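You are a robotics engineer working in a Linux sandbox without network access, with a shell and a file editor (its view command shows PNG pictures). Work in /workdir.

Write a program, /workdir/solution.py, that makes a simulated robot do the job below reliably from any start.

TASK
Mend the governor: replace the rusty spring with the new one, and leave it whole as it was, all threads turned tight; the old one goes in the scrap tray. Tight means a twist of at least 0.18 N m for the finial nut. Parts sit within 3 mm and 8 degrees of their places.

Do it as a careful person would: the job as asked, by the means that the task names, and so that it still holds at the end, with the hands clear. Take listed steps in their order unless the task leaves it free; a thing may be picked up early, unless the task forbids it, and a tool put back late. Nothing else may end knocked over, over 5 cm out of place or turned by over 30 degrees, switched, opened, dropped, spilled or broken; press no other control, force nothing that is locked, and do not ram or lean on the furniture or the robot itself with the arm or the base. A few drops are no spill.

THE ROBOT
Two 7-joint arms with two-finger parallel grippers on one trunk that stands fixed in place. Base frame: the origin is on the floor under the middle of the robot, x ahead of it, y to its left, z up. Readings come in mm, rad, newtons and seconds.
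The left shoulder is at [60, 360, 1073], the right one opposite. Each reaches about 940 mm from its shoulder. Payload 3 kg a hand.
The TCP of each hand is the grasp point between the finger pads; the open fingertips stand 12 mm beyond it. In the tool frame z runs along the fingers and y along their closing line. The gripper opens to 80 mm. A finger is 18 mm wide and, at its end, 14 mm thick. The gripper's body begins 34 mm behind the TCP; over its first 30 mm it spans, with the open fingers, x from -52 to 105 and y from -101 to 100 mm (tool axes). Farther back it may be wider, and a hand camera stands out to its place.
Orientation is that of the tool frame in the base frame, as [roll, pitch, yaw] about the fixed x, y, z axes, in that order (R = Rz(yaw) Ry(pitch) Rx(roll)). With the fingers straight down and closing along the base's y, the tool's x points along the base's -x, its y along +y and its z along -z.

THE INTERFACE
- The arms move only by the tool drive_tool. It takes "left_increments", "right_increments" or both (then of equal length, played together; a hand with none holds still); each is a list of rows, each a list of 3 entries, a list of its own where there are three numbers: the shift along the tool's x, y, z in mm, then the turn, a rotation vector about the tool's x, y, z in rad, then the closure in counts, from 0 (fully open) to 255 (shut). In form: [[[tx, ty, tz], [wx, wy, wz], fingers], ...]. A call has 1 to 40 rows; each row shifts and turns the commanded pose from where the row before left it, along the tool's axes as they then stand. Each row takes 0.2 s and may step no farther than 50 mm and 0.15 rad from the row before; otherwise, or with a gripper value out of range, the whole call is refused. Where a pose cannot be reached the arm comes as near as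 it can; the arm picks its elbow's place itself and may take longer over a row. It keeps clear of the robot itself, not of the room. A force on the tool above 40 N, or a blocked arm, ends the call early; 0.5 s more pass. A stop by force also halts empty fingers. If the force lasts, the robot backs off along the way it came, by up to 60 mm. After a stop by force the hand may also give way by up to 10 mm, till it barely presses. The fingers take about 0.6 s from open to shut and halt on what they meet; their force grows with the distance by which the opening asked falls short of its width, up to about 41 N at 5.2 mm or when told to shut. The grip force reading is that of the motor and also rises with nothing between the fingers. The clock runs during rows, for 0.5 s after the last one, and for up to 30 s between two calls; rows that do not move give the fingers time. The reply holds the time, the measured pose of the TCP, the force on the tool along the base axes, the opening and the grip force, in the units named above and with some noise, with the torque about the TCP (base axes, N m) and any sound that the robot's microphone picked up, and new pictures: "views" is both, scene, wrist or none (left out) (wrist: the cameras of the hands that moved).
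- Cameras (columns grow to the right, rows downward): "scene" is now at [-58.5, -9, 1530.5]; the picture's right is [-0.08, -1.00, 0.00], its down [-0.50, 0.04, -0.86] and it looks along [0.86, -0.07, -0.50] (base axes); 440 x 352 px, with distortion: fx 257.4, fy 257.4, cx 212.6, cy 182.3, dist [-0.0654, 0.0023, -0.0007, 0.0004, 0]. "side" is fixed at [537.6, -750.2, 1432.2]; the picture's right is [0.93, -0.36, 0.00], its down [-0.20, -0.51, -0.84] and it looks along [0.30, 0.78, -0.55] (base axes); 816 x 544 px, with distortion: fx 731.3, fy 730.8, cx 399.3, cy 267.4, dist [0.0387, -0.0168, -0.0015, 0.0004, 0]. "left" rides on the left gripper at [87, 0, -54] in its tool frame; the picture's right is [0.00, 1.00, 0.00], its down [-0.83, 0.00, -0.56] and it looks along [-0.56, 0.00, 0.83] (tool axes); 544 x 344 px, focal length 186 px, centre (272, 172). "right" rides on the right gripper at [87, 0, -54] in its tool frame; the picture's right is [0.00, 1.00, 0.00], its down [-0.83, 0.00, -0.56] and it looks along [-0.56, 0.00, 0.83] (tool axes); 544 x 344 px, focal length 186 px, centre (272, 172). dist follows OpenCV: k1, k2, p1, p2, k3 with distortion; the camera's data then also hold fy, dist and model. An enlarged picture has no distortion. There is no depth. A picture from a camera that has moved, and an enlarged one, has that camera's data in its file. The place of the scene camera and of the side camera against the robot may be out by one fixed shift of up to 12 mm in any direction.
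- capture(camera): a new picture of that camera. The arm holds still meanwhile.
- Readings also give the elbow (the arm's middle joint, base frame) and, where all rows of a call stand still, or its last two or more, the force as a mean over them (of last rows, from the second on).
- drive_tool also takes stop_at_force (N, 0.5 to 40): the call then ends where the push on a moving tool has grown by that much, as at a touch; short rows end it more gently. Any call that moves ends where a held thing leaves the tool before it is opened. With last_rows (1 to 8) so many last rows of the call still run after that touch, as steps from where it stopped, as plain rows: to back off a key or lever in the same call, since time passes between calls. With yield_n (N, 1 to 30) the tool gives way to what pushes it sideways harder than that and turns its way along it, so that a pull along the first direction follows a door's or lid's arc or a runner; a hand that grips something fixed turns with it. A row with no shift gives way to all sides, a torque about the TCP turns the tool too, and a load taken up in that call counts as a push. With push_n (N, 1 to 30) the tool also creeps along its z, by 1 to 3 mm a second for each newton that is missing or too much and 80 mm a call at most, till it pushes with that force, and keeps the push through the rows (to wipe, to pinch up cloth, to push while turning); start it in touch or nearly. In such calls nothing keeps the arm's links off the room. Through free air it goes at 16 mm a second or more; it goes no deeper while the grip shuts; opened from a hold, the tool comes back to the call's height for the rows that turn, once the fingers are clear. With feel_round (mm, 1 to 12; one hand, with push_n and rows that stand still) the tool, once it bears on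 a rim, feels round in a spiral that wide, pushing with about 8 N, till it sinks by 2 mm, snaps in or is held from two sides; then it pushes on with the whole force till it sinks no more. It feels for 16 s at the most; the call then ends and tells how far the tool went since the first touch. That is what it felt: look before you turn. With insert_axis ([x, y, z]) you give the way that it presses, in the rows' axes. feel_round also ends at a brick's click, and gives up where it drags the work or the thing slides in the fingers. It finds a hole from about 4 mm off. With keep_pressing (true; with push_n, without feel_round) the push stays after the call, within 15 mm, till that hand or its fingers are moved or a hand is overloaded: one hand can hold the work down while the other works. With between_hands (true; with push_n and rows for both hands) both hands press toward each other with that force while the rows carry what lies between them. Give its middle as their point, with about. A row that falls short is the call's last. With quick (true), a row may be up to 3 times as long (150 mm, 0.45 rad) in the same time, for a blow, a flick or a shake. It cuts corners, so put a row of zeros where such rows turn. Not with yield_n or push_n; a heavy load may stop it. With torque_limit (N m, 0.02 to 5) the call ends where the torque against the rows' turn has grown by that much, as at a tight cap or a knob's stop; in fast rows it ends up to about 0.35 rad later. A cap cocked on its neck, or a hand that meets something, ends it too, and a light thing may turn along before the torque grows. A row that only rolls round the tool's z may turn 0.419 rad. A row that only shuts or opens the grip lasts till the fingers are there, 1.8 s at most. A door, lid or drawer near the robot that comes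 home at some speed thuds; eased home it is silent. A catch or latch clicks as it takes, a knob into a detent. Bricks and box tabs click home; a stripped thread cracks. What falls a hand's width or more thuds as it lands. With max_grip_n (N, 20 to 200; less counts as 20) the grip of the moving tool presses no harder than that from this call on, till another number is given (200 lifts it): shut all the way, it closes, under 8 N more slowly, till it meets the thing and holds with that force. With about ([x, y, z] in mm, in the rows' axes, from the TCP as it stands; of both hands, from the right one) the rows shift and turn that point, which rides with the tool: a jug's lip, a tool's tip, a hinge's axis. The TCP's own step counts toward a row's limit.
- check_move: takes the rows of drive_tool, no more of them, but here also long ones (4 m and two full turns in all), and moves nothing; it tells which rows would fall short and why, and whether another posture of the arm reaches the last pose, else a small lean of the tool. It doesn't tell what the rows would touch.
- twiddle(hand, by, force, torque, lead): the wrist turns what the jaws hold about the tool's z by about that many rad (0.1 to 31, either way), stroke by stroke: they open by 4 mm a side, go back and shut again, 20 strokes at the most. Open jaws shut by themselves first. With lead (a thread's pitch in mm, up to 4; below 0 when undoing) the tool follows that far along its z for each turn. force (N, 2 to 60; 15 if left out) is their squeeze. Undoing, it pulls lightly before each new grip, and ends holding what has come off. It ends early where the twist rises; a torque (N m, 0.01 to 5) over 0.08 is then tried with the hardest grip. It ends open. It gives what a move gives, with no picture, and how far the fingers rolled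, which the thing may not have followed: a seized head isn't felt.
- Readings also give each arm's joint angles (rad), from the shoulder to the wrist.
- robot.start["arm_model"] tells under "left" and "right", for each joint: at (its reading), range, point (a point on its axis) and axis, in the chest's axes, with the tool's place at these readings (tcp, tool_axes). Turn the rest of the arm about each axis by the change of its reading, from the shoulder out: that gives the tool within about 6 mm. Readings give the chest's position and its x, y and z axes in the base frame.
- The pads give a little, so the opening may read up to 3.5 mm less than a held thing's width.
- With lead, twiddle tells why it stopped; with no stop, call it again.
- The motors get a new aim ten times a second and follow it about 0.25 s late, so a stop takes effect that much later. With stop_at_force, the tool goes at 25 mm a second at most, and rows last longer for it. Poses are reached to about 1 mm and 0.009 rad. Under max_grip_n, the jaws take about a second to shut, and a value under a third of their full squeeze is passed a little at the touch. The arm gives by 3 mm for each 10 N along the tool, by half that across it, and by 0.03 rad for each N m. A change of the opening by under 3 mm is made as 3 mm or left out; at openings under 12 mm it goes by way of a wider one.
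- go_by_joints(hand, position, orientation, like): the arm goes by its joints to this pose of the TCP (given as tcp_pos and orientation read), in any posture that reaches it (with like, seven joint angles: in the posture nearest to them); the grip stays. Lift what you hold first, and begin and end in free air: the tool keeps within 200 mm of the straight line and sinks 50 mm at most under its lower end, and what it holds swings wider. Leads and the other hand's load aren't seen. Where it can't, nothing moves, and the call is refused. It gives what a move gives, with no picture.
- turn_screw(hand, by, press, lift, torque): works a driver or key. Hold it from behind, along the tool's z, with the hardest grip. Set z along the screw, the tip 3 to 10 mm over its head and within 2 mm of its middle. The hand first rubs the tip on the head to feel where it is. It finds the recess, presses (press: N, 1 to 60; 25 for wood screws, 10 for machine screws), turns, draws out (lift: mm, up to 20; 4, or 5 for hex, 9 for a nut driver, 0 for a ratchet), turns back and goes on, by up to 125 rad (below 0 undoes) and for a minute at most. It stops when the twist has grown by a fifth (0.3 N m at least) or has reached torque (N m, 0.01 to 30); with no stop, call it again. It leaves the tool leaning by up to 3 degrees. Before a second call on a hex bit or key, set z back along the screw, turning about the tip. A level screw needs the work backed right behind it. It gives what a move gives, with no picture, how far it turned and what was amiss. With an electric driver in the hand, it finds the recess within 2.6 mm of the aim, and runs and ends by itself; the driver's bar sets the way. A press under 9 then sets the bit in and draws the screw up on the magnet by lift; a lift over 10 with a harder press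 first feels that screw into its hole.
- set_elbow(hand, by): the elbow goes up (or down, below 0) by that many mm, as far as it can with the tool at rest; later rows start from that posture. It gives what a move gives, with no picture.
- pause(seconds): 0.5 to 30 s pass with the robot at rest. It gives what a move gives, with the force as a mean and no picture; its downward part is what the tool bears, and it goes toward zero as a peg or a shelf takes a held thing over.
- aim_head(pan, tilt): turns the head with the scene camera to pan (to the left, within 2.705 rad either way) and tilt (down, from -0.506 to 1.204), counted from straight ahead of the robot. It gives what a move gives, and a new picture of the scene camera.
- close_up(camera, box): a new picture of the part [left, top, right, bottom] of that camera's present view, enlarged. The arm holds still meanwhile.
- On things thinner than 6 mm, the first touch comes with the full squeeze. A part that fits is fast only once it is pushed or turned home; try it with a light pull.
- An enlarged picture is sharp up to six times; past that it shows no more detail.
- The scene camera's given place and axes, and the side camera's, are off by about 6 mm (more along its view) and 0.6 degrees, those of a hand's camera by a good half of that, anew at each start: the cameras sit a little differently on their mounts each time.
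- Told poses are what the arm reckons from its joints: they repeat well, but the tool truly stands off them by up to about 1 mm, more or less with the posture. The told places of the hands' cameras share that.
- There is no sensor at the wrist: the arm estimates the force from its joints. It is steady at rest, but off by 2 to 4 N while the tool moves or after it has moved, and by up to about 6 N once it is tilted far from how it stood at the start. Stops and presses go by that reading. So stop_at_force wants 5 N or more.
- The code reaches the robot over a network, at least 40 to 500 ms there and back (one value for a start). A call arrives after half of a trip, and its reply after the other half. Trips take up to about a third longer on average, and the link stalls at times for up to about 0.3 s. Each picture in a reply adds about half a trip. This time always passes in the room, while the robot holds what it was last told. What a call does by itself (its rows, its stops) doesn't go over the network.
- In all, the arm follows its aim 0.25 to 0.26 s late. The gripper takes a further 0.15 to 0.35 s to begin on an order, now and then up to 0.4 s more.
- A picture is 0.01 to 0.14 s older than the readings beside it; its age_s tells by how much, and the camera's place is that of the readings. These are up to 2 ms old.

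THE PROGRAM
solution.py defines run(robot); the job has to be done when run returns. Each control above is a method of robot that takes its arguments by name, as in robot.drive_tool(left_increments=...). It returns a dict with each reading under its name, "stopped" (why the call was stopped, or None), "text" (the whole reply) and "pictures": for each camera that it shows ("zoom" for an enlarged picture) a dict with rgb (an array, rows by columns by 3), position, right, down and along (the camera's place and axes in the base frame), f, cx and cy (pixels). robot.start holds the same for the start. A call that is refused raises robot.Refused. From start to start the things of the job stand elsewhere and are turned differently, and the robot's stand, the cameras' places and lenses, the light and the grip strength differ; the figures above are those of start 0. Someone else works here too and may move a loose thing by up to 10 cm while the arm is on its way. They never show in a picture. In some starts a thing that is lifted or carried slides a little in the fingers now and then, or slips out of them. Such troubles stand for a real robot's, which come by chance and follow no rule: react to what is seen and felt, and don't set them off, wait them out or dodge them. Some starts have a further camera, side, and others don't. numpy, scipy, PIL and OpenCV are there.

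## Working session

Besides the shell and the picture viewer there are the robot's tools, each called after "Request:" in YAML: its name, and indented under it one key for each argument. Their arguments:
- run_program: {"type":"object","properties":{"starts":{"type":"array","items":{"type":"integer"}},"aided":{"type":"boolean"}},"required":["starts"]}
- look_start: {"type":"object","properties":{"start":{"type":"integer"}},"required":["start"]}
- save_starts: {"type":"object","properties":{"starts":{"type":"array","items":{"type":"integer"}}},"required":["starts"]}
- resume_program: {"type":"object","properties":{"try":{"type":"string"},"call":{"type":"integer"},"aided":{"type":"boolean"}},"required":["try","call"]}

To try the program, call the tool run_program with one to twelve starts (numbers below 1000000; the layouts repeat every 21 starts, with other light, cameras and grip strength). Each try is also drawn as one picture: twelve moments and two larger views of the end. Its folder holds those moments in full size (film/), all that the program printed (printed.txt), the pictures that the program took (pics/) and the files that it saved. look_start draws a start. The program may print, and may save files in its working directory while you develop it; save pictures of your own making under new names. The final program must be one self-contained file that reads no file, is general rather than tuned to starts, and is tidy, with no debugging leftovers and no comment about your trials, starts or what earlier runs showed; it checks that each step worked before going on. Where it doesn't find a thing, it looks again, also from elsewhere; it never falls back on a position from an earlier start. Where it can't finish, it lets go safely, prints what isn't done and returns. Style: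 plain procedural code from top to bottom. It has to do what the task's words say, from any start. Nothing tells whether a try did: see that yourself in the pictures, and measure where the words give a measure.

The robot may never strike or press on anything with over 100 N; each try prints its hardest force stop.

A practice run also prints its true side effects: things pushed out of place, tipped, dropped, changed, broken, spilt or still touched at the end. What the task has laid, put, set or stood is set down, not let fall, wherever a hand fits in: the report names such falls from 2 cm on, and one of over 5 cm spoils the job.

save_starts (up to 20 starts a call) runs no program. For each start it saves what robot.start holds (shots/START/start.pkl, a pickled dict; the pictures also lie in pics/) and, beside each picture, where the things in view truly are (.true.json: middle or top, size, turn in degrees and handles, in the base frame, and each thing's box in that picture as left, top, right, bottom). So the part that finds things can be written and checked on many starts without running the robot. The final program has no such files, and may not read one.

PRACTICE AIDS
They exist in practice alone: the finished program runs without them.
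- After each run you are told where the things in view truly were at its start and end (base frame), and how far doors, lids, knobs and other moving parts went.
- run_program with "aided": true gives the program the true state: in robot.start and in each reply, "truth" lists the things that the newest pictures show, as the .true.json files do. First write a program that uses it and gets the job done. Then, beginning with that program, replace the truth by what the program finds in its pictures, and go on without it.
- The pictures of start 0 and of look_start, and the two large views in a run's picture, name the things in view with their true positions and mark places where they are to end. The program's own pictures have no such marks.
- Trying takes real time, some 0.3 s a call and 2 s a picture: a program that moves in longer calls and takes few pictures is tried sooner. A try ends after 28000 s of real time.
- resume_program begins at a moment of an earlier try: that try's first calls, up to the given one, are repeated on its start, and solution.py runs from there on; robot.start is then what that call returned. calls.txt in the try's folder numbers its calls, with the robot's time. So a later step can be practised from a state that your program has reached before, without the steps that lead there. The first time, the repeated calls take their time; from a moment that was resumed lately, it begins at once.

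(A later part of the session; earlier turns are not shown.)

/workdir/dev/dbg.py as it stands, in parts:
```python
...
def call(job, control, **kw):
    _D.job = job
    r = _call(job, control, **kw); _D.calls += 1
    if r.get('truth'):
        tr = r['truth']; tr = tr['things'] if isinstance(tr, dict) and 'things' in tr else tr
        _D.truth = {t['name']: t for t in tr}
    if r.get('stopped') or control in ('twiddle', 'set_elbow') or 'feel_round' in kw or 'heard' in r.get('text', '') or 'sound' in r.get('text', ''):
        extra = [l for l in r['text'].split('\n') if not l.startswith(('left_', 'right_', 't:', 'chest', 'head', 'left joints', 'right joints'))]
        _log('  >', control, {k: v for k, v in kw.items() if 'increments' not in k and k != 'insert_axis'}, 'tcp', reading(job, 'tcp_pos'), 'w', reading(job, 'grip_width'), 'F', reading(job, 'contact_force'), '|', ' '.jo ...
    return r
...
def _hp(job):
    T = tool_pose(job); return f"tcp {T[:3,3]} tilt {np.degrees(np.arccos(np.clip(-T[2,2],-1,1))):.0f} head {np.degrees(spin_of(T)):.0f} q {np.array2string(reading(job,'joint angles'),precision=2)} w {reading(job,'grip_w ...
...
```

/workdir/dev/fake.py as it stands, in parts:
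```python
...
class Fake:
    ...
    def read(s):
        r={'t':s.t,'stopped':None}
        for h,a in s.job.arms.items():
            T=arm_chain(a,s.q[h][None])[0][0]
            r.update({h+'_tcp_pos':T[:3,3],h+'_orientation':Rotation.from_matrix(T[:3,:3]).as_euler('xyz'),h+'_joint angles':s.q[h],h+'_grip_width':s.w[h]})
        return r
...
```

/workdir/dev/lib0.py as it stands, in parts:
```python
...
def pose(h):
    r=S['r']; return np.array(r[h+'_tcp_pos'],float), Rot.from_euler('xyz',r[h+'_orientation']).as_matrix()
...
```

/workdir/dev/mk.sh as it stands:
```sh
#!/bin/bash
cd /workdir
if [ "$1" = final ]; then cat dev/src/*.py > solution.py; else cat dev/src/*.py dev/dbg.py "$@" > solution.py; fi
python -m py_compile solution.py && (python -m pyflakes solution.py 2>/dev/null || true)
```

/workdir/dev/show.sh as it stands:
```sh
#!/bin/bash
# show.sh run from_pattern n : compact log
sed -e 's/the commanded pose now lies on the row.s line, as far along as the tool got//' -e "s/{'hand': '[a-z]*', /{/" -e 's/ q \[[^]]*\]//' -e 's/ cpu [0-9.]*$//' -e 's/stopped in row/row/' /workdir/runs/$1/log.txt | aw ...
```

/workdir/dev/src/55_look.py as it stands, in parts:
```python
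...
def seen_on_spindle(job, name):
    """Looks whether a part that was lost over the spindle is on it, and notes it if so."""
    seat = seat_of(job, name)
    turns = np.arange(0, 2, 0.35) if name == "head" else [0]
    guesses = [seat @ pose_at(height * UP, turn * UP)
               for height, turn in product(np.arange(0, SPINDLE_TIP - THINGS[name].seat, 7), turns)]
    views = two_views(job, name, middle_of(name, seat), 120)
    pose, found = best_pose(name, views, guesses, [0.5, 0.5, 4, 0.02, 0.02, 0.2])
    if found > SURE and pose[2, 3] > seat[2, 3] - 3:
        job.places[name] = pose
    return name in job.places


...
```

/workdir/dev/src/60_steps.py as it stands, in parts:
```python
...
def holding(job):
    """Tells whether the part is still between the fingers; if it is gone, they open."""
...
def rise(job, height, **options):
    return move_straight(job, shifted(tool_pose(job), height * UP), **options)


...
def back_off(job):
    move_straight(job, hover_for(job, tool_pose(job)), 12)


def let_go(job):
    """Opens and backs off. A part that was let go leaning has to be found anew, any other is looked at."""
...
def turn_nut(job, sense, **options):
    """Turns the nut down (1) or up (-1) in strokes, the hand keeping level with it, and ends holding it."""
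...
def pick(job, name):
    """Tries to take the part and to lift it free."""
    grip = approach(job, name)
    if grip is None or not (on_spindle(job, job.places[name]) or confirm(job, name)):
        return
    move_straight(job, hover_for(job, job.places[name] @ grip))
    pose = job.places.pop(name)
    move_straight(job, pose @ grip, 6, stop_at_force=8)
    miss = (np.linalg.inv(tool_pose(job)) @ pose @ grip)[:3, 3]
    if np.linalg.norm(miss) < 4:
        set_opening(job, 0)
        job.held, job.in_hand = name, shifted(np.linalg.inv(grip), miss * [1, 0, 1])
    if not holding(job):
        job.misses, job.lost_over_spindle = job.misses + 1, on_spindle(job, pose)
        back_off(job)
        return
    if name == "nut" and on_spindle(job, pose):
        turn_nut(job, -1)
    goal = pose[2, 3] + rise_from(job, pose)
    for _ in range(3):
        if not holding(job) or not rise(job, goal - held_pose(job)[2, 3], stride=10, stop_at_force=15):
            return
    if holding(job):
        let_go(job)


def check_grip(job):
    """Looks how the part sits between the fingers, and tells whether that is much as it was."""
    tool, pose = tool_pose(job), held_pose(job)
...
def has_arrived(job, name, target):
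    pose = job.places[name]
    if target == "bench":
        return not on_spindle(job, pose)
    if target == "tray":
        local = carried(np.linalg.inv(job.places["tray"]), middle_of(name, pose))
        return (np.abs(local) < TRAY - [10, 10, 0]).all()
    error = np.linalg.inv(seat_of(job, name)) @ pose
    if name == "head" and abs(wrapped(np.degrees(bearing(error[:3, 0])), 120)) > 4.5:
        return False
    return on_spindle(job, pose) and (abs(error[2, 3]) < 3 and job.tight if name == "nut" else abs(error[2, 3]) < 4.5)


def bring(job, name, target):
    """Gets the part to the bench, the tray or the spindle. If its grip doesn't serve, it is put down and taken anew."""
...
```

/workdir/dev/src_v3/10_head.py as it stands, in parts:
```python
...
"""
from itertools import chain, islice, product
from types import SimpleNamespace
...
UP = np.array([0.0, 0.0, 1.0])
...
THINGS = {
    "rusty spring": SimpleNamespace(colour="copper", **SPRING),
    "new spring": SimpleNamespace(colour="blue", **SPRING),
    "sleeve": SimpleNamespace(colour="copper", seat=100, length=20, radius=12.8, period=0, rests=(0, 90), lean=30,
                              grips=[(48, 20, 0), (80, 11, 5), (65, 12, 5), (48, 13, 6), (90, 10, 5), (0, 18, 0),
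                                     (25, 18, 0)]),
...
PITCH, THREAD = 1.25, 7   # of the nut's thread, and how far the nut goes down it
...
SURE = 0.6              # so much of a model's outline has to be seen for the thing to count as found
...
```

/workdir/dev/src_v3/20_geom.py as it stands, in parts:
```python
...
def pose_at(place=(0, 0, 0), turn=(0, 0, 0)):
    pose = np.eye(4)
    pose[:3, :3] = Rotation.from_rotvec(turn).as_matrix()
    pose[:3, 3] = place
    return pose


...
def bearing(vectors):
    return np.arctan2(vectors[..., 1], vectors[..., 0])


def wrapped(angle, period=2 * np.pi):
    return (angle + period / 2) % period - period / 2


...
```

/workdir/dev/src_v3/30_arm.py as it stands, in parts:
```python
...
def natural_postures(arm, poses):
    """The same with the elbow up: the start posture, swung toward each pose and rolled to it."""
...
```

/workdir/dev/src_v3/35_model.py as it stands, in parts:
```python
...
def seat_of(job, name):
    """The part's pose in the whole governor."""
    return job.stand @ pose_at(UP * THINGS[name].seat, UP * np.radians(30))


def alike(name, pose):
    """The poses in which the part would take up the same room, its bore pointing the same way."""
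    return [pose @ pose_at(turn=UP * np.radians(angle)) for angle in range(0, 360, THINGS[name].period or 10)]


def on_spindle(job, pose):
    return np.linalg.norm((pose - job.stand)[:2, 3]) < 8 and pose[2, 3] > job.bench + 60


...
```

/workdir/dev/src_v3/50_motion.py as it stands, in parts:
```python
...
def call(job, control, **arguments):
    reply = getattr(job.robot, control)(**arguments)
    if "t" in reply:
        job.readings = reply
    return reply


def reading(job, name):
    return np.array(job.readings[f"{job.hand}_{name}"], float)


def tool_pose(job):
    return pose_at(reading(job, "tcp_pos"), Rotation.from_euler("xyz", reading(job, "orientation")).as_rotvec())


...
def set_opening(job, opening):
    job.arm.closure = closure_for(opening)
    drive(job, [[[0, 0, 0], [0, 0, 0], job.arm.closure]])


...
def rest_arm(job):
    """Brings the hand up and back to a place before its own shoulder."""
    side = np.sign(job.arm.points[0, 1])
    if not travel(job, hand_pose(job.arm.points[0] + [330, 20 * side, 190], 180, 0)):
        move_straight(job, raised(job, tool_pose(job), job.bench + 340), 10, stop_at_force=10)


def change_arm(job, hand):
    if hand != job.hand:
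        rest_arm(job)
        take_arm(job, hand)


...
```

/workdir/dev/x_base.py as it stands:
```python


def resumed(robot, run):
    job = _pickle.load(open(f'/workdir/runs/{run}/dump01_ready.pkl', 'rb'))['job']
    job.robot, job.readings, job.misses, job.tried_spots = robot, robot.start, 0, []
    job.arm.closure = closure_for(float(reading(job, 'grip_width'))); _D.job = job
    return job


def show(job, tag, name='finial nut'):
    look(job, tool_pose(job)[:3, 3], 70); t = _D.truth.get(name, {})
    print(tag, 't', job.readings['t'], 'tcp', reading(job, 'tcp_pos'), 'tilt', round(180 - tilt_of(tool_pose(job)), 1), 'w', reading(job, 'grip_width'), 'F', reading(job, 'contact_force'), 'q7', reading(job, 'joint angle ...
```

```bash
cd /workdir && python - <<'E'
def sub(f,a,b):
    s=open(f).read(); assert s.count(a)==1,(f,a,s.count(a)); open(f,'w').write(s.replace(a,b))
S='dev/src/60_steps.py'
sub(S,'''    if name == "nut" and on_spindle(job, pose):
        turn_nut(job, -1)
''','''    if name == "nut" and on_spindle(job, pose) and (job.misses or height_over_seat(job, name, pose) < THREAD - 2):
        turn_nut(job, -1)
''')
sub(S,'''            return
    if holding(job):
        let_go(job)


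def check_grip''','''            return
    job.misses += 1
    if holding(job):
        let_go(job)


def check_grip''')
sub(S,'''    """Tries to take the part and to lift it free."""
''','''    """Tries to take the part and to lift it free; a nut on its thread is unscrewed first."""
    unwind(job)
''')
sub(S,'''    error = np.linalg.inv(seat_of(job, name)) @ pose
    if name == "head" and abs(wrapped(np.degrees(bearing(error[:3, 0])), 120)) > 4.5:
        return False
    return on_spindle(job, pose) and (abs(error[2, 3]) < 3 and job.tight if name == "nut" else abs(error[2, 3]) < 4.5)
''','''    turn = np.degrees(bearing(pose[:3, 0]) - bearing(seat_of(job, name)[:3, 0]))
    if not on_spindle(job, pose) or (name == "head" and abs(wrapped(turn, 120)) > 4.5):
        return False
    height = abs(height_over_seat(job, name, pose))
    return height < 3 and job.tight if name == "nut" else height < 4.5
''')
sub('dev/src/35_model.py','''def alike(name, pose):''','''def height_over_seat(job, name, pose):
    return pose[2, 3] - job.bench - THINGS[name].seat


def alike(name, pose):''')
sub('dev/src/55_look.py','''    if found > SURE and pose[2, 3] > seat[2, 3] - 3:''','''    if found > SURE and height_over_seat(job, name, pose) > -3:''')
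sub('dev/src/50_motion.py','''def change_arm(job, hand):''','''def unwind(job):
    """If the shoulder has turned over on the way, the arm goes to its rest and there back into its usual posture."""
    swing, lift = reading(job, "joint angles")[:2]
    if abs(swing) > 1.7 and lift < 0:
        rest_arm(job)
        usual = natural_postures(job.arm, tool_pose(job)[None])[0][0]
        with suppress(job.robot.Refused):
            call(job, "go_by_joints", hand=job.hand, position=reading(job, "tcp_pos").tolist(),
                 orientation=reading(job, "orientation").tolist(), like=usual.tolist())


def change_arm(job, hand):''')
sub('dev/src/10_head.py','from itertools import','from contextlib import suppress\nfrom itertools import')
sub('dev/x_base.py',"open(f'/workdir/runs/{run}/dump01_ready.pkl', 'rb')","open(__import__('glob').glob(f'/workdir/runs/{run}/dump*_ready.pkl')[0], 'rb')")
sub('dev/dbg.py',"control in ('twiddle', 'set_elbow')","control in ('twiddle', 'set_elbow', 'go_by_joints')")
E
cat > /tmp/x.py <<'E'


def run(robot):
    job = resumed(robot, '048_start34')
    print(_hp(job)); unwind(job); print(_hp(job), job.readings['t'], job.readings['text'][-300:])
    bring(job, 'nut', 'bench'); print(_hp(job), job.readings['t'])
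E
dev/mk.sh dev/x_base.py /tmp/x.py
```

```text
(no output)
```

Request:
resume_program:
  try: "048_start34"
  call: 48
  aided: true

```text
start 34: the program ran to its end; ended at 313 s after 28 calls; force stops 0; side effects: none; picture: runs/051_start34/film.png
truly, at the start (base frame, mm): spring middle [383.0, -11.0, 754.0], turned -165.0 degrees; governor sleeve middle [445.0, -100.0, 850.0], turned -180.0 degrees; three-ball governor head middle [445.0, -105.0, 886.0], turned -180.0 degrees; finial nut middle [445.0, -100.0, 925.0], turned -180.0 degrees; rusty spring middle [445.0, -100.0, 826.0], turned -180.0 degrees; scrap tray top [595.0, -35.0, 744.0], turned -180.0 degrees; leaflet middle [445.0, -393.0, 873.0], turned -174.0 degrees; pressure gauge middle [714.0, 50.0, 749.0], turned -172.0 degrees
truly, at the end (base frame, mm): spring middle [383.0, -11.0, 754.0], turned -165.0 degrees; governor sleeve middle [445.0, -100.0, 850.0], turned -180.0 degrees; three-ball governor head middle [445.0, -105.0, 886.0], turned -180.0 degrees; finial nut middle [487.0, 50.0, 753.0], turned -24.0 degrees; rusty spring middle [445.0, -100.0, 826.0], turned -180.0 degrees; scrap tray top [595.0, -35.0, 744.0], turned -180.0 degrees; scrap tray middle [595.0, -35.0, 752.0], turned -180.0 degrees; peg board middle [290.0, -65.0, 750.0], turned -180.0 degrees; pressure gauge middle [714.0, 50.0, 749.0], turned -172.0 degrees; steam whistle middle [714.0, -41.0, 749.0], turned 170.0 degrees; red handwheel middle [710.0, -125.0, 749.0], turned -180.0 degrees; brown card box right front ear middle [802.0, 20.0, 741.0], turned to -0.0 degrees (shut 90.0, open 0.0); brown card box right side middle [802.0, -70.0, 741.0], turned to 0.0 degrees (shut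 90.0, open 0.0); bronze injector middle [714.0, -204.0, 749.0], turned -168.0 degrees; brown card box right back ear middle [802.0, -158.0, 741.0], turned to 0.0 degrees (shut 90.0, open 0.0); brown card box wall top middle [915.0, 43.0, 741.0], turned to -0.0 degrees (shut 90.0, open 0.0)
truly, parts that move: brown card box right side turns from 90 (shut) to 0 (open) degrees: 0 at the start, 0 to 0 on the way, 0 at the end; brown card box right back ear turns from 90 (shut) to 0 (open) degrees: 0 at the start, 0 to 0 on the way, 0 at the end; brown card box right front ear turns from 90 (shut) to 0 (open) degrees: -0 at the start, -0 to -0 on the way, -0 at the end; brown card box right lid wing turns from 90 (shut) to 0 (open) degrees: 0 at the start, 0 to 0 on the way, 0 at the end; brown card box wall top turns from 90 (shut) to 0 (open) degrees: -0 at the start, -0 to -0 on the way, -0 at the end
tcp [382.4 -10.4 843.8] tilt 0 head -90 q [ 2.79 -0.65 -2.    2.36 -0.96  0.73 -3.21] w 80.0
tcp [ 392.2  380.2 1262.9] tilt 0 head 179 q [-0.11 -0.68  0.03  2.21  0.02  1.61 -0.09] w 80.0 75.5 0.27, 0.02]
right_grip_width: 80.0
right_grip_force: 0.1
right_joint angles: [-0.063, -0.689, 0.002, 2.211, 0.0, 1.62, -0.061]
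right_elbow: [-76.9, -350.8, 1369.0]
chest position: [-0.0, 0.1, 1072.9]
chest axes: [[1.0, 0.0, 0.0], [0.0, 1.0, -0.0001], [0.0, 0.0001, 1.0]]
head pan, tilt: [0.038, 0.99]
tcp [486.1  48.7 799.1] tilt 2 head -110 q [ 0.77  0.45 -0.13  2.28  0.07  0.43  1.82] w 42.2 312.8
```

```bash
cd /workdir && python - <<'E'
import re,glob
for r in sorted(glob.glob('runs/0[2-5]*/log.txt')):
    L=open(r).read().split('\n'); cur=None
    for i,l in enumerate(L):
        m=re.search(r'#\s*\d+  bring (.*)',l)
        if m: cur=m.group(1)
        if 'left the tool' in l:
            rest=L[i+1:]; nxt=next((x for x in rest if re.search(r'#\s*\d+  bring |   pick ',x)),'')
            ctx=[x for x in L[:i] if re.search(r'(pick|carry|lower|tighten)( [a-z ]*)?$',x)]
            f=next((x for x in rest if ' fit' in x and 'found' in x),'')
            print(r[5:-8],cur,'|',ctx[-1].split()[2:] if ctx else '',re.search(r'tcp \[[^\]]*\]',l).group(0),'| next:',nxt[12:].strip(),'|',re.sub(r'moved.*\|','',f[12:].strip())[:110])
E
grep -h "head found" runs/048_*/log.txt | awk '{print}' | grep "88[5-7]\.[0-9]\] tilt 0.0" | cut -c1-170
```

```text
023_start7 nut bench |  tcp [ 542.9 -103.7 1015.5] | next:  | fit5 nut found 0.00 mid [ 413.9 -414.7  757.4] tilt 0.0  err [-131.1 -314.7 -168.6] true tilt 0 yaw 141.0
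026_start10 nut spindle | ['carry'] tcp [454.5   1.9 789. ] | next: pick nut 0 | fit27 nut found 1.00 mid [459.    1.5 753.3] tilt 0.0  err [-1.   0.5  0.3] true tilt 0 yaw -14.0
026_start12 head bench | ['65', 'lower'] tcp [749.4  -5.2 949.4] | next: pick head 0 | fit6 head found 0.92 mid [749.8  -4.3 886.7] tilt 0.0  err [-5.2  0.7  0.7] true tilt 0 yaw -89.0
026_start18 nut bench | ['66', 'lower'] tcp [709.1 -94.9 766.8] | next:  | fit5 nut found 0.22 mid [692.2 279.6 749.8] tilt 120.0  err [152.2 258.6   0.8] true tilt 132 yaw 1.0
026_start18 nut bench | ['66', 'lower'] tcp [609.3 118.  936.5] | next:  | fit5 nut found 0.22 mid [692.2 279.6 749.8] tilt 120.0  err [152.2 258.6   0.8] true tilt 132 yaw 1.0
026_start19 head bench | ['83', 'carry'] tcp [632.7 -76.5 896.4] | next:  | fit8 head found 0.00 mid [744.1 324.3 769.4] tilt 0.0  err [102.1 328.3  11.4] true tilt 111 yaw 25.0
032_start3 sleeve bench | ['90', 'pick', 'sleeve'] tcp [ 545.4 -100.7  957. ] | next: pick sleeve | fit11 sleeve found 0.71 mid [ 545.4 -101.   849.5] tilt 0.2  err [ 0.4 -1.  -0.5] true tilt 0 yaw -153.0
032_start3 sleeve bench | ['pick', 'sleeve'] tcp [ 545.1 -100.7  892.6] | next: pick sleeve | fit12 sleeve found 0.71 mid [ 545.2 -101.4  850. ] tilt 0.2  err [ 0.2 -1.4 -0. ] true tilt 0 yaw -147.0
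032_start3 new spring spindle | ['pick', 'new', 'spring'] tcp [ 611.8 -165.1  778.1] | next: pick new spring | fit21 new spring found 1.00 mid [ 664.1 -125.7  750.6] tilt 90.0  err [ 1.1 -1.7 -0.4] true tilt 90 yaw 33.0
032_start7 head bench | ['71', 'pick', 'head'] tcp [545.5 -99.5 941. ] | next: pick head | fit9 head found 0.96 mid [545.9 -99.5 887. ] tilt 0.1  err [0.9 5.5 1. ] true tilt 0 yaw 176.0
032_start7 sleeve spindle | ['pick', 'sleeve'] tcp [ 456.2 -190.   785.1] | next: pick sleeve | fit26 sleeve found 0.97 mid [ 456.2 -189.8  749.9] tilt 0.0  err [ 1.2  0.2 -0.1] true tilt 0 yaw -134.0
042_start15 nut spindle | ['pick', 'nut'] tcp [ 453.2 -177.6  783.5] | next: pick nut | fit32 nut found 1.00 mid [ 453.5 -177.9  753.1] tilt 0.0  err [-1.5  0.1  0.1] true tilt 0 yaw -54.0
042_start16 nut bench | ['61', 'carry'] tcp [635.6 219.9 816.4] | next: bring head bench | fit7 nut found 1.00 mid [641.3 213.1 752.4] tilt 0.0  err [-0.7 -0.9 -0.6] true tilt 0 yaw -131.0
042_start16 sleeve bench | ['pick', 'sleeve'] tcp [750.   94.5 901.6] | next: pick sleeve | fit12 sleeve found 0.67 mid [749.6  94.5 849. ] tilt 0.1  err [-0.4 -0.5 -1. ] true tilt 0 yaw -83.0
042_start16 head spindle | ['carry'] tcp [730.3 244.3 891.2] | next: pick head | fit35 head found 0.28 mid [614.7 216.  764.4] tilt 111.0  err [-35.3 -67.    6.4] true tilt 111 yaw 169.0
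042_start21 head bench | ['79', 'carry'] tcp [ 662.4 -149.9  821.8] | next: bring sleeve bench | fit9 head found 0.95 mid [ 594.2 -150.8  759.1] tilt 111.0  err [ 1.2  0.2 -6.9] true tilt 111 yaw -145.0
045_start24 head bench | ['75', 'pick', 'head'] tcp [ 545.9 -100.   969.4] | next: pick head | fit9 head found 0.97 mid [ 545.5 -100.6  885.6] tilt 0.5  err [ 1.5  5.4 -0.4] true tilt 0 yaw 173.0
045_start25 nut bench | ['68', 'lower'] tcp [660.7  36.8 764.1] | next: bring head bench | fit8 nut found 1.00 mid [660.6  36.  751.3] tilt 0.0  err [-0.4 -1.  -1.7] true tilt 0 yaw -152.0
045_start25 head spindle | ['pick', 'head'] tcp [562.6  34.3 823.6] | next: pick head | fit28 head found 0.97 mid [564.7  34.  765.5] tilt 0.0  err [-4.3 -3.  -0.5] true tilt 0 yaw -66.0
045_start29 head spindle | ['carry'] tcp [564.7  37.6 870.2] | next: pick head | fit25 head found 0.90 mid [612.9 -23.8 759.5] tilt 111.0  err [-2.1 -4.8  1.5] true tilt 111 yaw -169.0
045_start29 head spindle | ['carry'] tcp [640.6 -10.4 930.2] | next: pick head | fit55 head found 0.55 mid [713.9  30.6 766.5] tilt 60.0  err [ 8.9 -6.4 -1.5] true tilt 119 yaw -137.0
045_start32 head spindle | ['pick', 'head'] tcp [ 560.1 -107.9  814.6] | next: pick head | fit25 head found 0.96 mid [ 561.  -107.   765.6] tilt 0.0  err [-1.   6.  -0.4] true tilt 0 yaw -160.0
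045_start33 new spring spindle | ['carry'] tcp [ 680.5 -125.7  869.8] | next: pick new spring | fit21 new spring found 0.88 mid [ 704.4 -224.3  749.6] tilt 90.0  err [-0.6 -0.3 -1.4] true tilt 91 yaw 172.0
048_start23 nut bench | ['49', 'pick', 'nut'] tcp [ 495.3 -149.8  951.2] | next: pick nut | fit7 nut found 0.93 mid [ 495.3 -150.   931.6] tilt 0.3  err [ 0.3 -0.  -0.4] true tilt 0 yaw -32.0
048_start24 sleeve spindle | ['pick', 'sleeve'] tcp [660.  -46.6 783.8] | next: pick sleeve | fit27 sleeve found 0.98 mid [661.  -46.8 748.7] tilt 0.0  err [ 1.   0.2 -1.3] true tilt 0 yaw 151.0
048_start28 sleeve bench | ['88', 'pick', 'sleeve'] tcp [545.3 -97.8 926.8] | next: pick sleeve | fit11 sleeve found 0.72 mid [544.3 -98.5 848.9] tilt 0.1  err [-0.7  1.5 -1.1] true tilt 0 yaw -171.0
048_start29 new spring spindle | ['carry'] tcp [729.  -37.9 938.4] | next: pick new spring | fit19 new spring found 0.05 mid [750.1  -5.  822. ] tilt 0.0  err [ 234.1 -134.    71. ] true tilt 89 yaw 95.0
048_start29 head spindle | ['carry'] tcp [564.3  37.3 869.3] | next: pick head | fit34 head found 0.90 mid [528.3  23.9 763.6] tilt 60.0  err [-2.7 -0.1 -5.4] true tilt 63 yaw -90.0
048_start34 new spring spindle | ['carry'] tcp [426.3 -69.7 932.4] | next:  | fit19 new spring found 0.06 mid [445.1 -99.5 822.7] tilt 0.0  err [ 722.1 -416.5  811.7] true tilt 90 yaw 71.0
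1043.4 #288        fit34 head found 0.95 mid [ 495.4 -150.2  886.9] tilt 0.0 moved [-0.  -0.5  0.6] | err [0.4 5.8 0.9] true tilt 0 yaw 180.0
 665.4 #298        fit35 head found 0.94 mid [ 545.9 -100.8  885.6] tilt 0.0 moved [ 0.1 -0.6  0.2] | err [ 0.9  5.2 -0.4] true tilt 0 yaw 180.0
 559.4 #206        fit26 head found 0.89 mid [ 544.9 -200.7  886.1] tilt 0.0 moved [ 0.  -0.5  0.8] | err [-0.1  4.3  0.1] true tilt 0 yaw 180.0
 606.4 #214        fit26 head found 0.95 mid [545.3 -50.7 886.6] tilt 0.0 moved [ 0.1 -0.2 -0.6] | err [0.3 4.3 0.6] true tilt 0 yaw 180.0
 581.8 #226        fit28 head found 0.95 mid [543.9 -99.2 886.3] tilt 0.0 moved [-0.5 -0.4 -1. ] | err [-1.1  5.8  0.3] true tilt 0 yaw -179.0
 697.9 #314        fit39 head found 0.95 mid [750.5  -5.  885.4] tilt 0.0 moved [ 0.4 -0.1  0.3] | err [ 2.5 -5.  -0.6] true tilt 0 yaw 29.0
 507.2 #213        fit28 head found 0.94 mid [ 750.4 -104.1  885.5] tilt 0.0 moved [-0.5 -0.1  0.1] | err [-4.6  0.9 -0.5] true tilt 0 yaw -90.0
 530.0 #216        fit29 head found 0.94 mid [ 749.1 -105.8  886.9] tilt 0.0 moved [-0.5  0.3 -1.6] | err [-5.9 -0.8  0.9] true tilt 0 yaw -92.0
 505.4 #212        fit26 head found 0.94 mid [ 544.1 -100.9  886.4] tilt 0.0 moved [ 0.1 -0.   0.1] | err [-0.9  5.1  0.4] true tilt 0 yaw 180.0
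 554.4 #210        fit26 head found 0.94 mid [750.4  -5.4 886.3] tilt 0.0 moved [-0.3 -0.6 -0.2] | err [-4.6 -0.4  0.3] true tilt 0 yaw -90.0
 976.7 #469        fit64 head found 0.94 mid [ 800.5 -155.6  885.6] tilt 0.0 moved [-0.  -0.2  0.2] | err [-4.5 -0.6 -0.4] true tilt 0 yaw -90.0
```

```bash
cd /workdir && for r in runs/04[258]_*; do python - $r <<'E'
import re,sys
L=open(sys.argv[1]+'/log.txt').read()
st=re.search(r'survey \w+ stand \[[^\]]*\] yaw (\S+)',L).group(1)
f=re.findall(r'head found \S+ mid \[[^\]]* 88[4-8]\.\d*\s*\] tilt 0.0.*yaw (\S+)',L)
print(sys.argv[1][5:],'stand',st,'head yaw',f[-1:] ,'head slips',len([1 for m in re.finditer('left the tool',L) if 'head' in re.findall(r'bring (.*)',L[:m.start()])[-1]]))
E
done
```

```text
042_start11 stand 179.9 head yaw [] head slips 0
042_start13 stand 180.0 head yaw [] head slips 0
042_start14 stand -90.1 head yaw [] head slips 0
042_start15 stand 179.9 head yaw [] head slips 0
042_start16 stand -90.1 head yaw [] head slips 1
042_start21 stand -90.1 head yaw [] head slips 1
045_start23 stand -179.9 head yaw [] head slips 0
045_start24 stand -180.0 head yaw [] head slips 1
045_start25 stand -90.1 head yaw [] head slips 1
045_start29 stand -89.7 head yaw [] head slips 2
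045_start31 stand -179.8 head yaw [] head slips 0
045_start32 stand 180.0 head yaw [] head slips 1
045_start33 stand -90.0 head yaw [] head slips 0
045_start38 stand 180.0 head yaw [] head slips 0
045_start39 stand -90.0 head yaw [] head slips 0
045_start41 stand -90.2 head yaw [] head slips 0
045_start42 stand -89.8 head yaw [] head slips 0
045_start53 stand -180.0 head yaw [] head slips 0
048_start23 stand -180.0 head yaw ['180.0'] head slips 0
048_start24 stand 180.0 head yaw ['180.0'] head slips 0
048_start26 stand 180.0 head yaw ['180.0'] head slips 0
048_start27 stand 179.8 head yaw ['180.0'] head slips 0
048_start28 stand -180.0 head yaw ['-179.0'] head slips 0
048_start29 stand -90.0 head yaw ['29.0'] head slips 1
048_start30 stand -89.8 head yaw ['-90.0'] head slips 0
048_start34 stand 180.0 head yaw [] head slips 0
048_start35 stand -90.2 head yaw ['-92.0'] head slips 0
048_start36 stand 179.8 head yaw ['180.0'] head slips 0
048_start39 stand -90.0 head yaw ['-90.0'] head slips 0
048_start42 stand -90.0 head yaw ['-90.0'] head slips 0
```

```bash
cd /workdir && for r in runs/04[25]_*; do echo ${r:5} $(grep -A400 "bring head spindle" $r/log.txt | grep -B400 -m1 "bring nut spindle" | grep "head found" | tail -1 | sed 's/.*true tilt/tilt/'); done
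```

```text
042_start11
042_start13 tilt 0 yaw -180.0
042_start14 tilt 0 yaw -90.0
042_start15 tilt 0 yaw 179.0
042_start16 tilt 0 yaw -88.0
042_start21 tilt 0 yaw 150.0
045_start23 tilt 0 yaw -180.0
045_start24
045_start25 tilt 0 yaw -90.0
045_start29
045_start31 tilt 0 yaw 180.0
045_start32 tilt 0 yaw -180.0
045_start33 tilt 0 yaw -85.0
045_start38 tilt 0 yaw 180.0
045_start39 tilt 0 yaw -90.0
045_start41 tilt 0 yaw -90.0
045_start42 tilt 0 yaw -90.0
045_start53 tilt 0 yaw -179.0
```

```bash
cd /workdir && dev/show.sh 048_start30 110 165 200; python - <<'E'
def sub(f,a,b):
    s=open(f).read(); assert s.count(a)==1,(f,a,s.count(a)); open(f,'w').write(s.replace(a,b))
S='dev/src/60_steps.py'
E
```

```text
 356.6 #116      = pick held rusty spring tcp [ 750.6 -104.9  959.4] tilt 50 head 70 w 21.3
 356.6 #116    put_in_tray rusty spring
 366.2 #122        fit14 tray found 0.98 mid [ 615.  -128.1  751.1] tilt 0.0 moved [ 0.1 -0.2  0. ] | err [ 1.   0.9 -0.9] true tilt 0 yaw -6.0
 366.2 #122      set_down
 366.2 #122        carry
 367.5 #123            > set_elbow {'by': 10.6568068202223} tcp [ 615.3 -127.2  921.2] w 21.3 F [ 1.1 -0.7 -2.3] |  [ 253.1 -341.8 1336.1]
 371.0 #127            fit15 rusty spring found 0.53 mid [ 613.8 -128.3  788.7] tilt 13.3 moved [-0.7  0.4  0.2] | err [ 0.8 -0.3 -1.3] true tilt 15 yaw 167.0
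 371.0 #127            fit16 rusty spring found 0.61 mid [ 612.3 -127.4  789.4] tilt 23.6 moved [ 3.9 -2.2 -4.2] | err [-0.7  0.6 -0.6] true tilt 15 yaw 167.0
 371.9 #128          = carry goal [ 612.2 -126.5  746.2] tcp [ 617.7 -129.7  800.4] tilt 35 head -30 w 21.1
 371.9 #128        lower
 375.1 #129            > drive_tool {'stop_at_force': 6} tcp [ 617.5 -128.3  770.1] w 21.3 F [-1.  -0.1  0.7] | row 12 (right hand): touch;  
 375.1 #129          = lower 0.2
 377.5 #131    find rusty spring
 400.1 #150        fit17 rusty spring found 1.00 mid [ 607.3 -123.3  757.7] tilt 0.0 moved [0.4 1.7 2.6] | err [ 0.3  0.7 -0.3] true tilt 0 yaw 169.0
 400.1 #150        fit18 rusty spring found 0.50 mid [ 607.7 -124.8  753.1] tilt 0.0 moved [ 0.4 -1.5  0. ] | err [ 0.7 -0.8 -4.9] true tilt 0 yaw 169.0
 400.1 #150        fit19 rusty spring found 0.89 mid [ 607.2 -123.1  757.7] tilt 1.9 moved [-0.1  0.2 -0. ] | err [ 0.2  0.9 -0.3] true tilt 0 yaw 169.0
 400.1 #150  bring new spring spindle
 400.1 #150    pick new spring
 402.5 #152        > set_elbow {'by': 10.546329781499935} tcp [ 606.9 -125.5  842.9] w 37.2 F [-0.9 -0.2 -0.5] |  [ 281.8 -325.1 1310. ]
 407.6 #156        fit20 new spring found 0.95 mid [778.5   5.7 753.1] tilt 0.0 moved [ 0.7 -0.4  0. ] | err [ 1.5  0.7 -0.9] true tilt 0 yaw -65.0
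 413.7 #160      = pick held new spring tcp [777.8   5.3 795.3] tilt 50 head -25 w 21.1
 413.7 #160    put_on_spindle new spring
 413.7 #160      carry
 417.9 #164          fit21 new spring found 0.71 mid [ 750.6 -103.   948.8] tilt 0.9 moved [-0.4  0.2 -0.2] | err [ 0.6  0.  -1.2] true tilt 0 yaw -69.0
 418.8 #165        = carry goal [ 750.9 -104.   811.6] tcp [ 751.  -103.7  961.9] tilt 49 head -30 w 21.1
 418.8 #165      lower
```

```bash
cd /workdir && cat > /tmp/x.py <<'E'


def run(robot):
    job = resumed(robot, '048_start30'); job.arm.closure = 255
    for n in ('nut', 'head', 'sleeve', 'rusty spring'): del job.places[n]
    rise(job, 35); set_opening(job, 40); call(job, 'pause', seconds=2)
    show(job, 'dropped', 'rusty spring')
E
dev/mk.sh dev/x_base.py /tmp/x.py
```

```text
(no output)
```

Request:
resume_program:
  try: "048_start30"
  call: 128
  aided: true

```text
start 30: the program ran to its end; ended at 376 s after 4 calls; force stops 0; side effects: none; picture: runs/052_start30/film.png
truly, at the start (base frame, mm): spring middle [777.0, 5.0, 754.0], turned -65.0 degrees; governor sleeve middle [750.0, -105.0, 850.0], turned -90.0 degrees; three-ball governor head middle [755.0, -105.0, 886.0], turned -90.0 degrees; finial nut middle [750.0, -105.0, 925.0], turned -90.0 degrees; rusty spring middle [750.0, -105.0, 826.0], turned -90.0 degrees; scrap tray top [614.0, -129.0, 744.0], turned -6.0 degrees; steam whistle middle [691.0, 164.0, 749.0], turned -100.0 degrees; pressure gauge middle [600.0, 164.0, 749.0], turned -82.0 degrees; brown card box right front ear middle [630.0, 252.0, 741.0], turned to -0.0 degrees (shut 90.0, open 0.0); brown card box right side middle [720.0, 252.0, 741.0], turned to 0.0 degrees (shut 90.0, open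 0.0); red handwheel middle [775.0, 160.0, 749.0], turned -90.0 degrees; brown card box front wall middle [632.0, 365.0, 741.0], turned to -0.0 degrees (shut 90.0, open 0.0); brown card box wall top middle [607.0, 365.0, 741.0], turned to -0.0 degrees (shut 90.0, open 0.0); brown card box right back ear middle [808.0, 252.0, 741.0], turned to 0.0 degrees (shut 90.0, open 0.0); brown card box middle [720.0, 365.0, 741.0], turned -90.0 degrees; brown card box inner wall middle [583.0, 365.0, 741.0], turned to 0.0 degrees (shut 90.0, open 0.0)
truly, at the end (base frame, mm): spring middle [777.0, 5.0, 754.0], turned -65.0 degrees; governor sleeve middle [853.0, -243.0, 750.0], turned 0.0 degrees; three-ball governor head middle [620.0, 20.0, 766.0], turned -81.0 degrees; finial nut middle [709.0, -194.0, 753.0], turned 38.0 degrees; rusty spring middle [593.0, -78.0, 755.0], turned 90.0 degrees; scrap tray top [613.0, -129.0, 744.0], turned -5.0 degrees; scrap tray middle [613.0, -129.0, 752.0], turned -5.0 degrees; peg board middle [715.0, -260.0, 750.0], turned -90.0 degrees; pressure gauge middle [600.0, 164.0, 749.0], turned -82.0 degrees; steam whistle middle [691.0, 164.0, 749.0], turned -100.0 degrees; red handwheel middle [775.0, 160.0, 749.0], turned -90.0 degrees; bronze injector middle [854.0, 164.0, 749.0], turned -78.0 degrees; brown card box right front ear middle [630.0, 252.0, 741.0], turned to -0.0 degrees (shut 90.0, open 0.0); leaflet middle [1027.0, -97.0, 873.0], turned -91.0 degrees; brown card box right side middle [720.0, 252.0, 741.0], turned to 0.0 degrees (shut 90.0, open 0.0); brown card box right back ear middle [808.0, 252.0, 741.0], turned to 0.0 degrees (shut 90.0, open 0.0)
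truly, parts that move: brown card box right front ear turns from 90 (shut) to 0 (open) degrees: -0 at the start, -0 to -0 on the way, -0 at the end; brown card box right side turns from 90 (shut) to 0 (open) degrees: 0 at the start, 0 to 0 on the way, 0 at the end; brown card box front wall turns from 90 (shut) to 0 (open) degrees: -0 at the start, -0 to -0 on the way, -0 at the end; brown card box wall top turns from 90 (shut) to 0 (open) degrees: -0 at the start, -0 to -0 on the way, -0 at the end; brown card box right back ear turns from 90 (shut) to 0 (open) degrees: 0 at the start, 0 to 0 on the way, 0 at the end; brown card box inner wall turns from 90 (shut) to 0 (open) degrees: 0 at the start, 0 to 0 on the way, 0 at the end
dropped t 376.4 tcp [ 617.9 -129.5  835.3] tilt 35.3 w 40.1 F [-1.2  0.  -1.2] q7 -1.025 | true [593.0, -78.0, 755.0] 90 90.0
```

```bash
cd /workdir && dev/show.sh 048_start30 165 175 200; cat > /tmp/x.py <<'E'


def run(robot):
    job = resumed(robot, '048_start30'); job.arm.closure = 255
    for n in ('nut', 'head', 'sleeve', 'rusty spring', 'new spring'): del job.places[n]
    job.places['sleeve'] = pose_at((853, -243, 740)); job.places['head'] = pose_at((615, 19, 740), UP * np.radians(-81 + 30)); job.places['nut'] = pose_at((709, -194, 740))
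    show(job, 'before', 'spring')
    rise(job, 912 - tool_pose(job)[2, 3]); show(job, 'at', 'spring')
    set_opening(job, 40); call(job, 'pause', seconds=2)
    show(job, 'dropped', 'spring'); back_off(job); job.lost_over_spindle = True
    for name in ('new spring', 'sleeve', 'head', 'nut'): bring(job, name, 'spindle')
    rest_arm(job)
E
dev/mk.sh dev/x_base.py /tmp/x.py
```

```text
 418.8 #165        = carry goal [ 750.9 -104.   811.6] tcp [ 751.  -103.7  961.9] tilt 49 head -30 w 21.1
 418.8 #165      lower
 421.7 #166          > drive_tool {'stop_at_force': 6} tcp [ 751.4 -104.2  934.3] w 21.1 F [-1.   0.5 -0.1] | row 11 (right hand): touch;  
 422.8 #167          > drive_tool {'stop_at_force': 6} tcp [ 751.3 -104.2  934.3] w 21.1 F [-1.   0.6 -0.4] | row 3 (right hand): touch;  
 422.8 #167        = lower 97.2
 433.6 #168        > drive_tool {'push_n': 8, 'feel_round': 4} tcp [ 750.9 -105.4  854.6] w 21.1 F [-1.6  0.1  0.3] | the right tool went since the first touch: [-0.4, -1.1, -80.0] 
 433.6 #168      lower
 436.0 #169          > drive_tool {'stop_at_force': 6} tcp [ 751.2 -105.3  836.3] w 21.1 F [-1.4  0.4  0.9] | row 8 (right hand): touch;  
 436.0 #169        = lower -0.8
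 438.5 #172        fit22 new spring found 0.76 mid [ 751.9 -104.   825.5] tilt 0.0 moved [ 1.  -0.1  1.2] | err [ 1.9  1.  -0.5] true tilt 0 yaw -69.0
 438.5 #172  bring sleeve spindle
 438.5 #172    pick sleeve
```

Request:
resume_program:
  try: "048_start30"
  call: 168
  aided: true

```text
start 30: the program ran to its end; ended at 704 s after 80 calls; force stops 0; side effects: none; picture: runs/053_start30/film.png
truly, at the start (base frame, mm): spring middle [777.0, 5.0, 754.0], turned -65.0 degrees; governor sleeve middle [750.0, -105.0, 850.0], turned -90.0 degrees; three-ball governor head middle [755.0, -105.0, 886.0], turned -90.0 degrees; finial nut middle [750.0, -105.0, 925.0], turned -90.0 degrees; rusty spring middle [750.0, -105.0, 826.0], turned -90.0 degrees; scrap tray top [614.0, -129.0, 744.0], turned -6.0 degrees; steam whistle middle [691.0, 164.0, 749.0], turned -100.0 degrees; pressure gauge middle [600.0, 164.0, 749.0], turned -82.0 degrees; brown card box right front ear middle [630.0, 252.0, 741.0], turned to -0.0 degrees (shut 90.0, open 0.0); brown card box right side middle [720.0, 252.0, 741.0], turned to 0.0 degrees (shut 90.0, open 0.0); red handwheel middle [775.0, 160.0, 749.0], turned -90.0 degrees; brown card box front wall middle [632.0, 365.0, 741.0], turned to -0.0 degrees (shut 90.0, open 0.0); brown card box wall top middle [607.0, 365.0, 741.0], turned to -0.0 degrees (shut 90.0, open 0.0); brown card box right back ear middle [808.0, 252.0, 741.0], turned to 0.0 degrees (shut 90.0, open 0.0); brown card box middle [720.0, 365.0, 741.0], turned -90.0 degrees; brown card box inner wall middle [583.0, 365.0, 741.0], turned to 0.0 degrees (shut 90.0, open 0.0)
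truly, at the end (base frame, mm): spring middle [750.0, -105.0, 826.0], turned -70.0 degrees; governor sleeve middle [750.0, -105.0, 850.0], turned 0.0 degrees; three-ball governor head middle [755.0, -105.0, 886.0], turned -90.0 degrees; finial nut middle [750.0, -105.0, 925.0], turned 43.0 degrees; rusty spring middle [607.0, -124.0, 758.0], turned 169.0 degrees; scrap tray top [614.0, -129.0, 744.0], turned -5.0 degrees
truly, parts that move: brown card box right front ear turns from 90 (shut) to 0 (open) degrees: -0 at the start, -0 to -0 on the way, -0 at the end; brown card box right side turns from 90 (shut) to 0 (open) degrees: 0 at the start, 0 to 0 on the way, 0 at the end; brown card box front wall turns from 90 (shut) to 0 (open) degrees: -0 at the start, -0 to -0 on the way, -0 at the end; brown card box wall top turns from 90 (shut) to 0 (open) degrees: -0 at the start, -0 to -0 on the way, -0 at the end; brown card box right back ear turns from 90 (shut) to 0 (open) degrees: 0 at the start, 0 to 0 on the way, 0 at the end; brown card box inner wall turns from 90 (shut) to 0 (open) degrees: 0 at the start, 0 to 0 on the way, 0 at the end; brown card box right lid wing turns from 90 (shut) to 0 (open) degrees: 0 at the start, 0 to 0 on the way, 0 at the end
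before t 433.6 tcp [ 751.1 -105.3  854.5] tilt 49.2 w 21.1 F [-1.6  0.1  0.3] q7 -1.086 | true [750.0, -105.0, 844.0] 0 -69.0
at t 435.1 tcp [ 750.4 -105.6  911.6] tilt 49.5 w 21.1 F [-0.8  0.2 -0.5] q7 -1.171 | true [750.0, -105.0, 901.0] 0 -69.0
dropped t 438.9 tcp [ 750.5 -105.5  911.6] tilt 49.5 w 40.1 F [-0.6  0.2 -0.3] q7 -1.169 | true [750.0, -105.0, 826.0] 0 -70.0
```

```bash
cd /workdir && cat runs/0[2-5]*/log.txt | grep -o "heard: [a-z, ]*" | tr ',' '\n' | sed 's/heard: //; s/row.*//; s/fingers.*//; s/^ //; s/ *$//' | sort | uniq -c; grep -h "torque_limit" runs/048*/log.txt | cut -c1-200; awk 'length>120{print FILENAME": "FNR": "length}' dev/src/*.py
```

```text
     11 thud
      6 thud stopped in
1236.5 #313          > drive_tool {'torque_limit': 0.25} tcp [ 494.9 -149.7  926.4] w 26.0 F [-1.3  2.6  1.4] | stopped in row 2 (left hand): the torque grew by the amount asked 
 850.1 #322          > drive_tool {'torque_limit': 0.25} tcp [ 545.1 -100.1  925. ] w 25.9 F [-0.2  0.3  1.8] | stopped in row 2 (left hand): the torque grew by the amount asked 
 751.5 #230          > drive_tool {'torque_limit': 0.25} tcp [ 544.8 -200.   925.2] w 25.9 F [ 0.5 -0.6  0.9] | stopped in row 3 (left hand): the torque grew by the amount asked 
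 801.7 #238          > drive_tool {'torque_limit': 0.25} tcp [544.7 -50.8 926.7] w 25.9 F [-1.7  0.8  0. ] | stopped in row 2 (left hand): the torque grew by the amount asked 
 767.1 #250          > drive_tool {'torque_limit': 0.25} tcp [545.  -98.6 925.7] w 26.1 F [ 1.4 -2.3 -0.9] | stopped in row 3 (left hand): the torque grew by the amount asked 
 884.0 #338          > drive_tool {'torque_limit': 0.25} tcp [749.6  -5.4 925. ] w 25.7 F [-0.9  0.2 -0.1] | stops so far: 2 stopped in row 3 (right hand): the torque grew by the amount asked 
 702.2 #240          > drive_tool {'torque_limit': 0.25} tcp [ 750.8 -104.4  925.1] w 25.6 F [1.3 0.5 0. ] | stopped in row 2 (right hand): the torque grew by the amount asked 
 761.4 #244          > drive_tool {'torque_limit': 0.25} tcp [ 749.7 -106.   925.8] w 26.1 F [1.5 2.6 0. ] | stopped in row 2 (right hand): the torque grew by the amount asked 
 692.4 #236          > drive_tool {'torque_limit': 0.25} tcp [ 544.8 -100.8  925.5] w 25.7 F [-2.6  1.7  0. ] | stopped in row 5 (left hand): the torque grew by the amount asked 
 759.2 #236          > drive_tool {'torque_limit': 0.25} tcp [749.8  -6.  925.7] w 25.8 F [ 0.4 -1.1 -0.5] | stopped in row 5 (left hand): the torque grew by the amount asked 
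1160.2 #493          > drive_tool {'torque_limit': 0.25} tcp [ 799.7 -155.4  924.8] w 25.9 F [-1.8  0.9 -0.1] | stopped in row 2 (right hand): the torque grew by the amount asked 
```

```bash
cd /workdir && python - <<'E'
def sub(f,a,b):
    s=open(f).read(); assert s.count(a)==1,(f,a,s.count(a)); open(f,'w').write(s.replace(a,b))
sub('dev/dbg.py',"reading(job, 'elbow') if control == 'set_elbow' else '')","reading(job, 'elbow') if control == 'set_elbow' else f\"Mz {reading(job, 'moment')[2]:.2f}\" if 'torque_limit' in kw else '')")
E
dev/mk.sh && timeout 550 python dev/fake.py 13 "[0]" 2>&1 | tail -5
```

```text
13 0 ok nL_ hL_ sL_ rL_14 nL^ sL^ hL^ nL^ fails 0 elbow 0 16s
```

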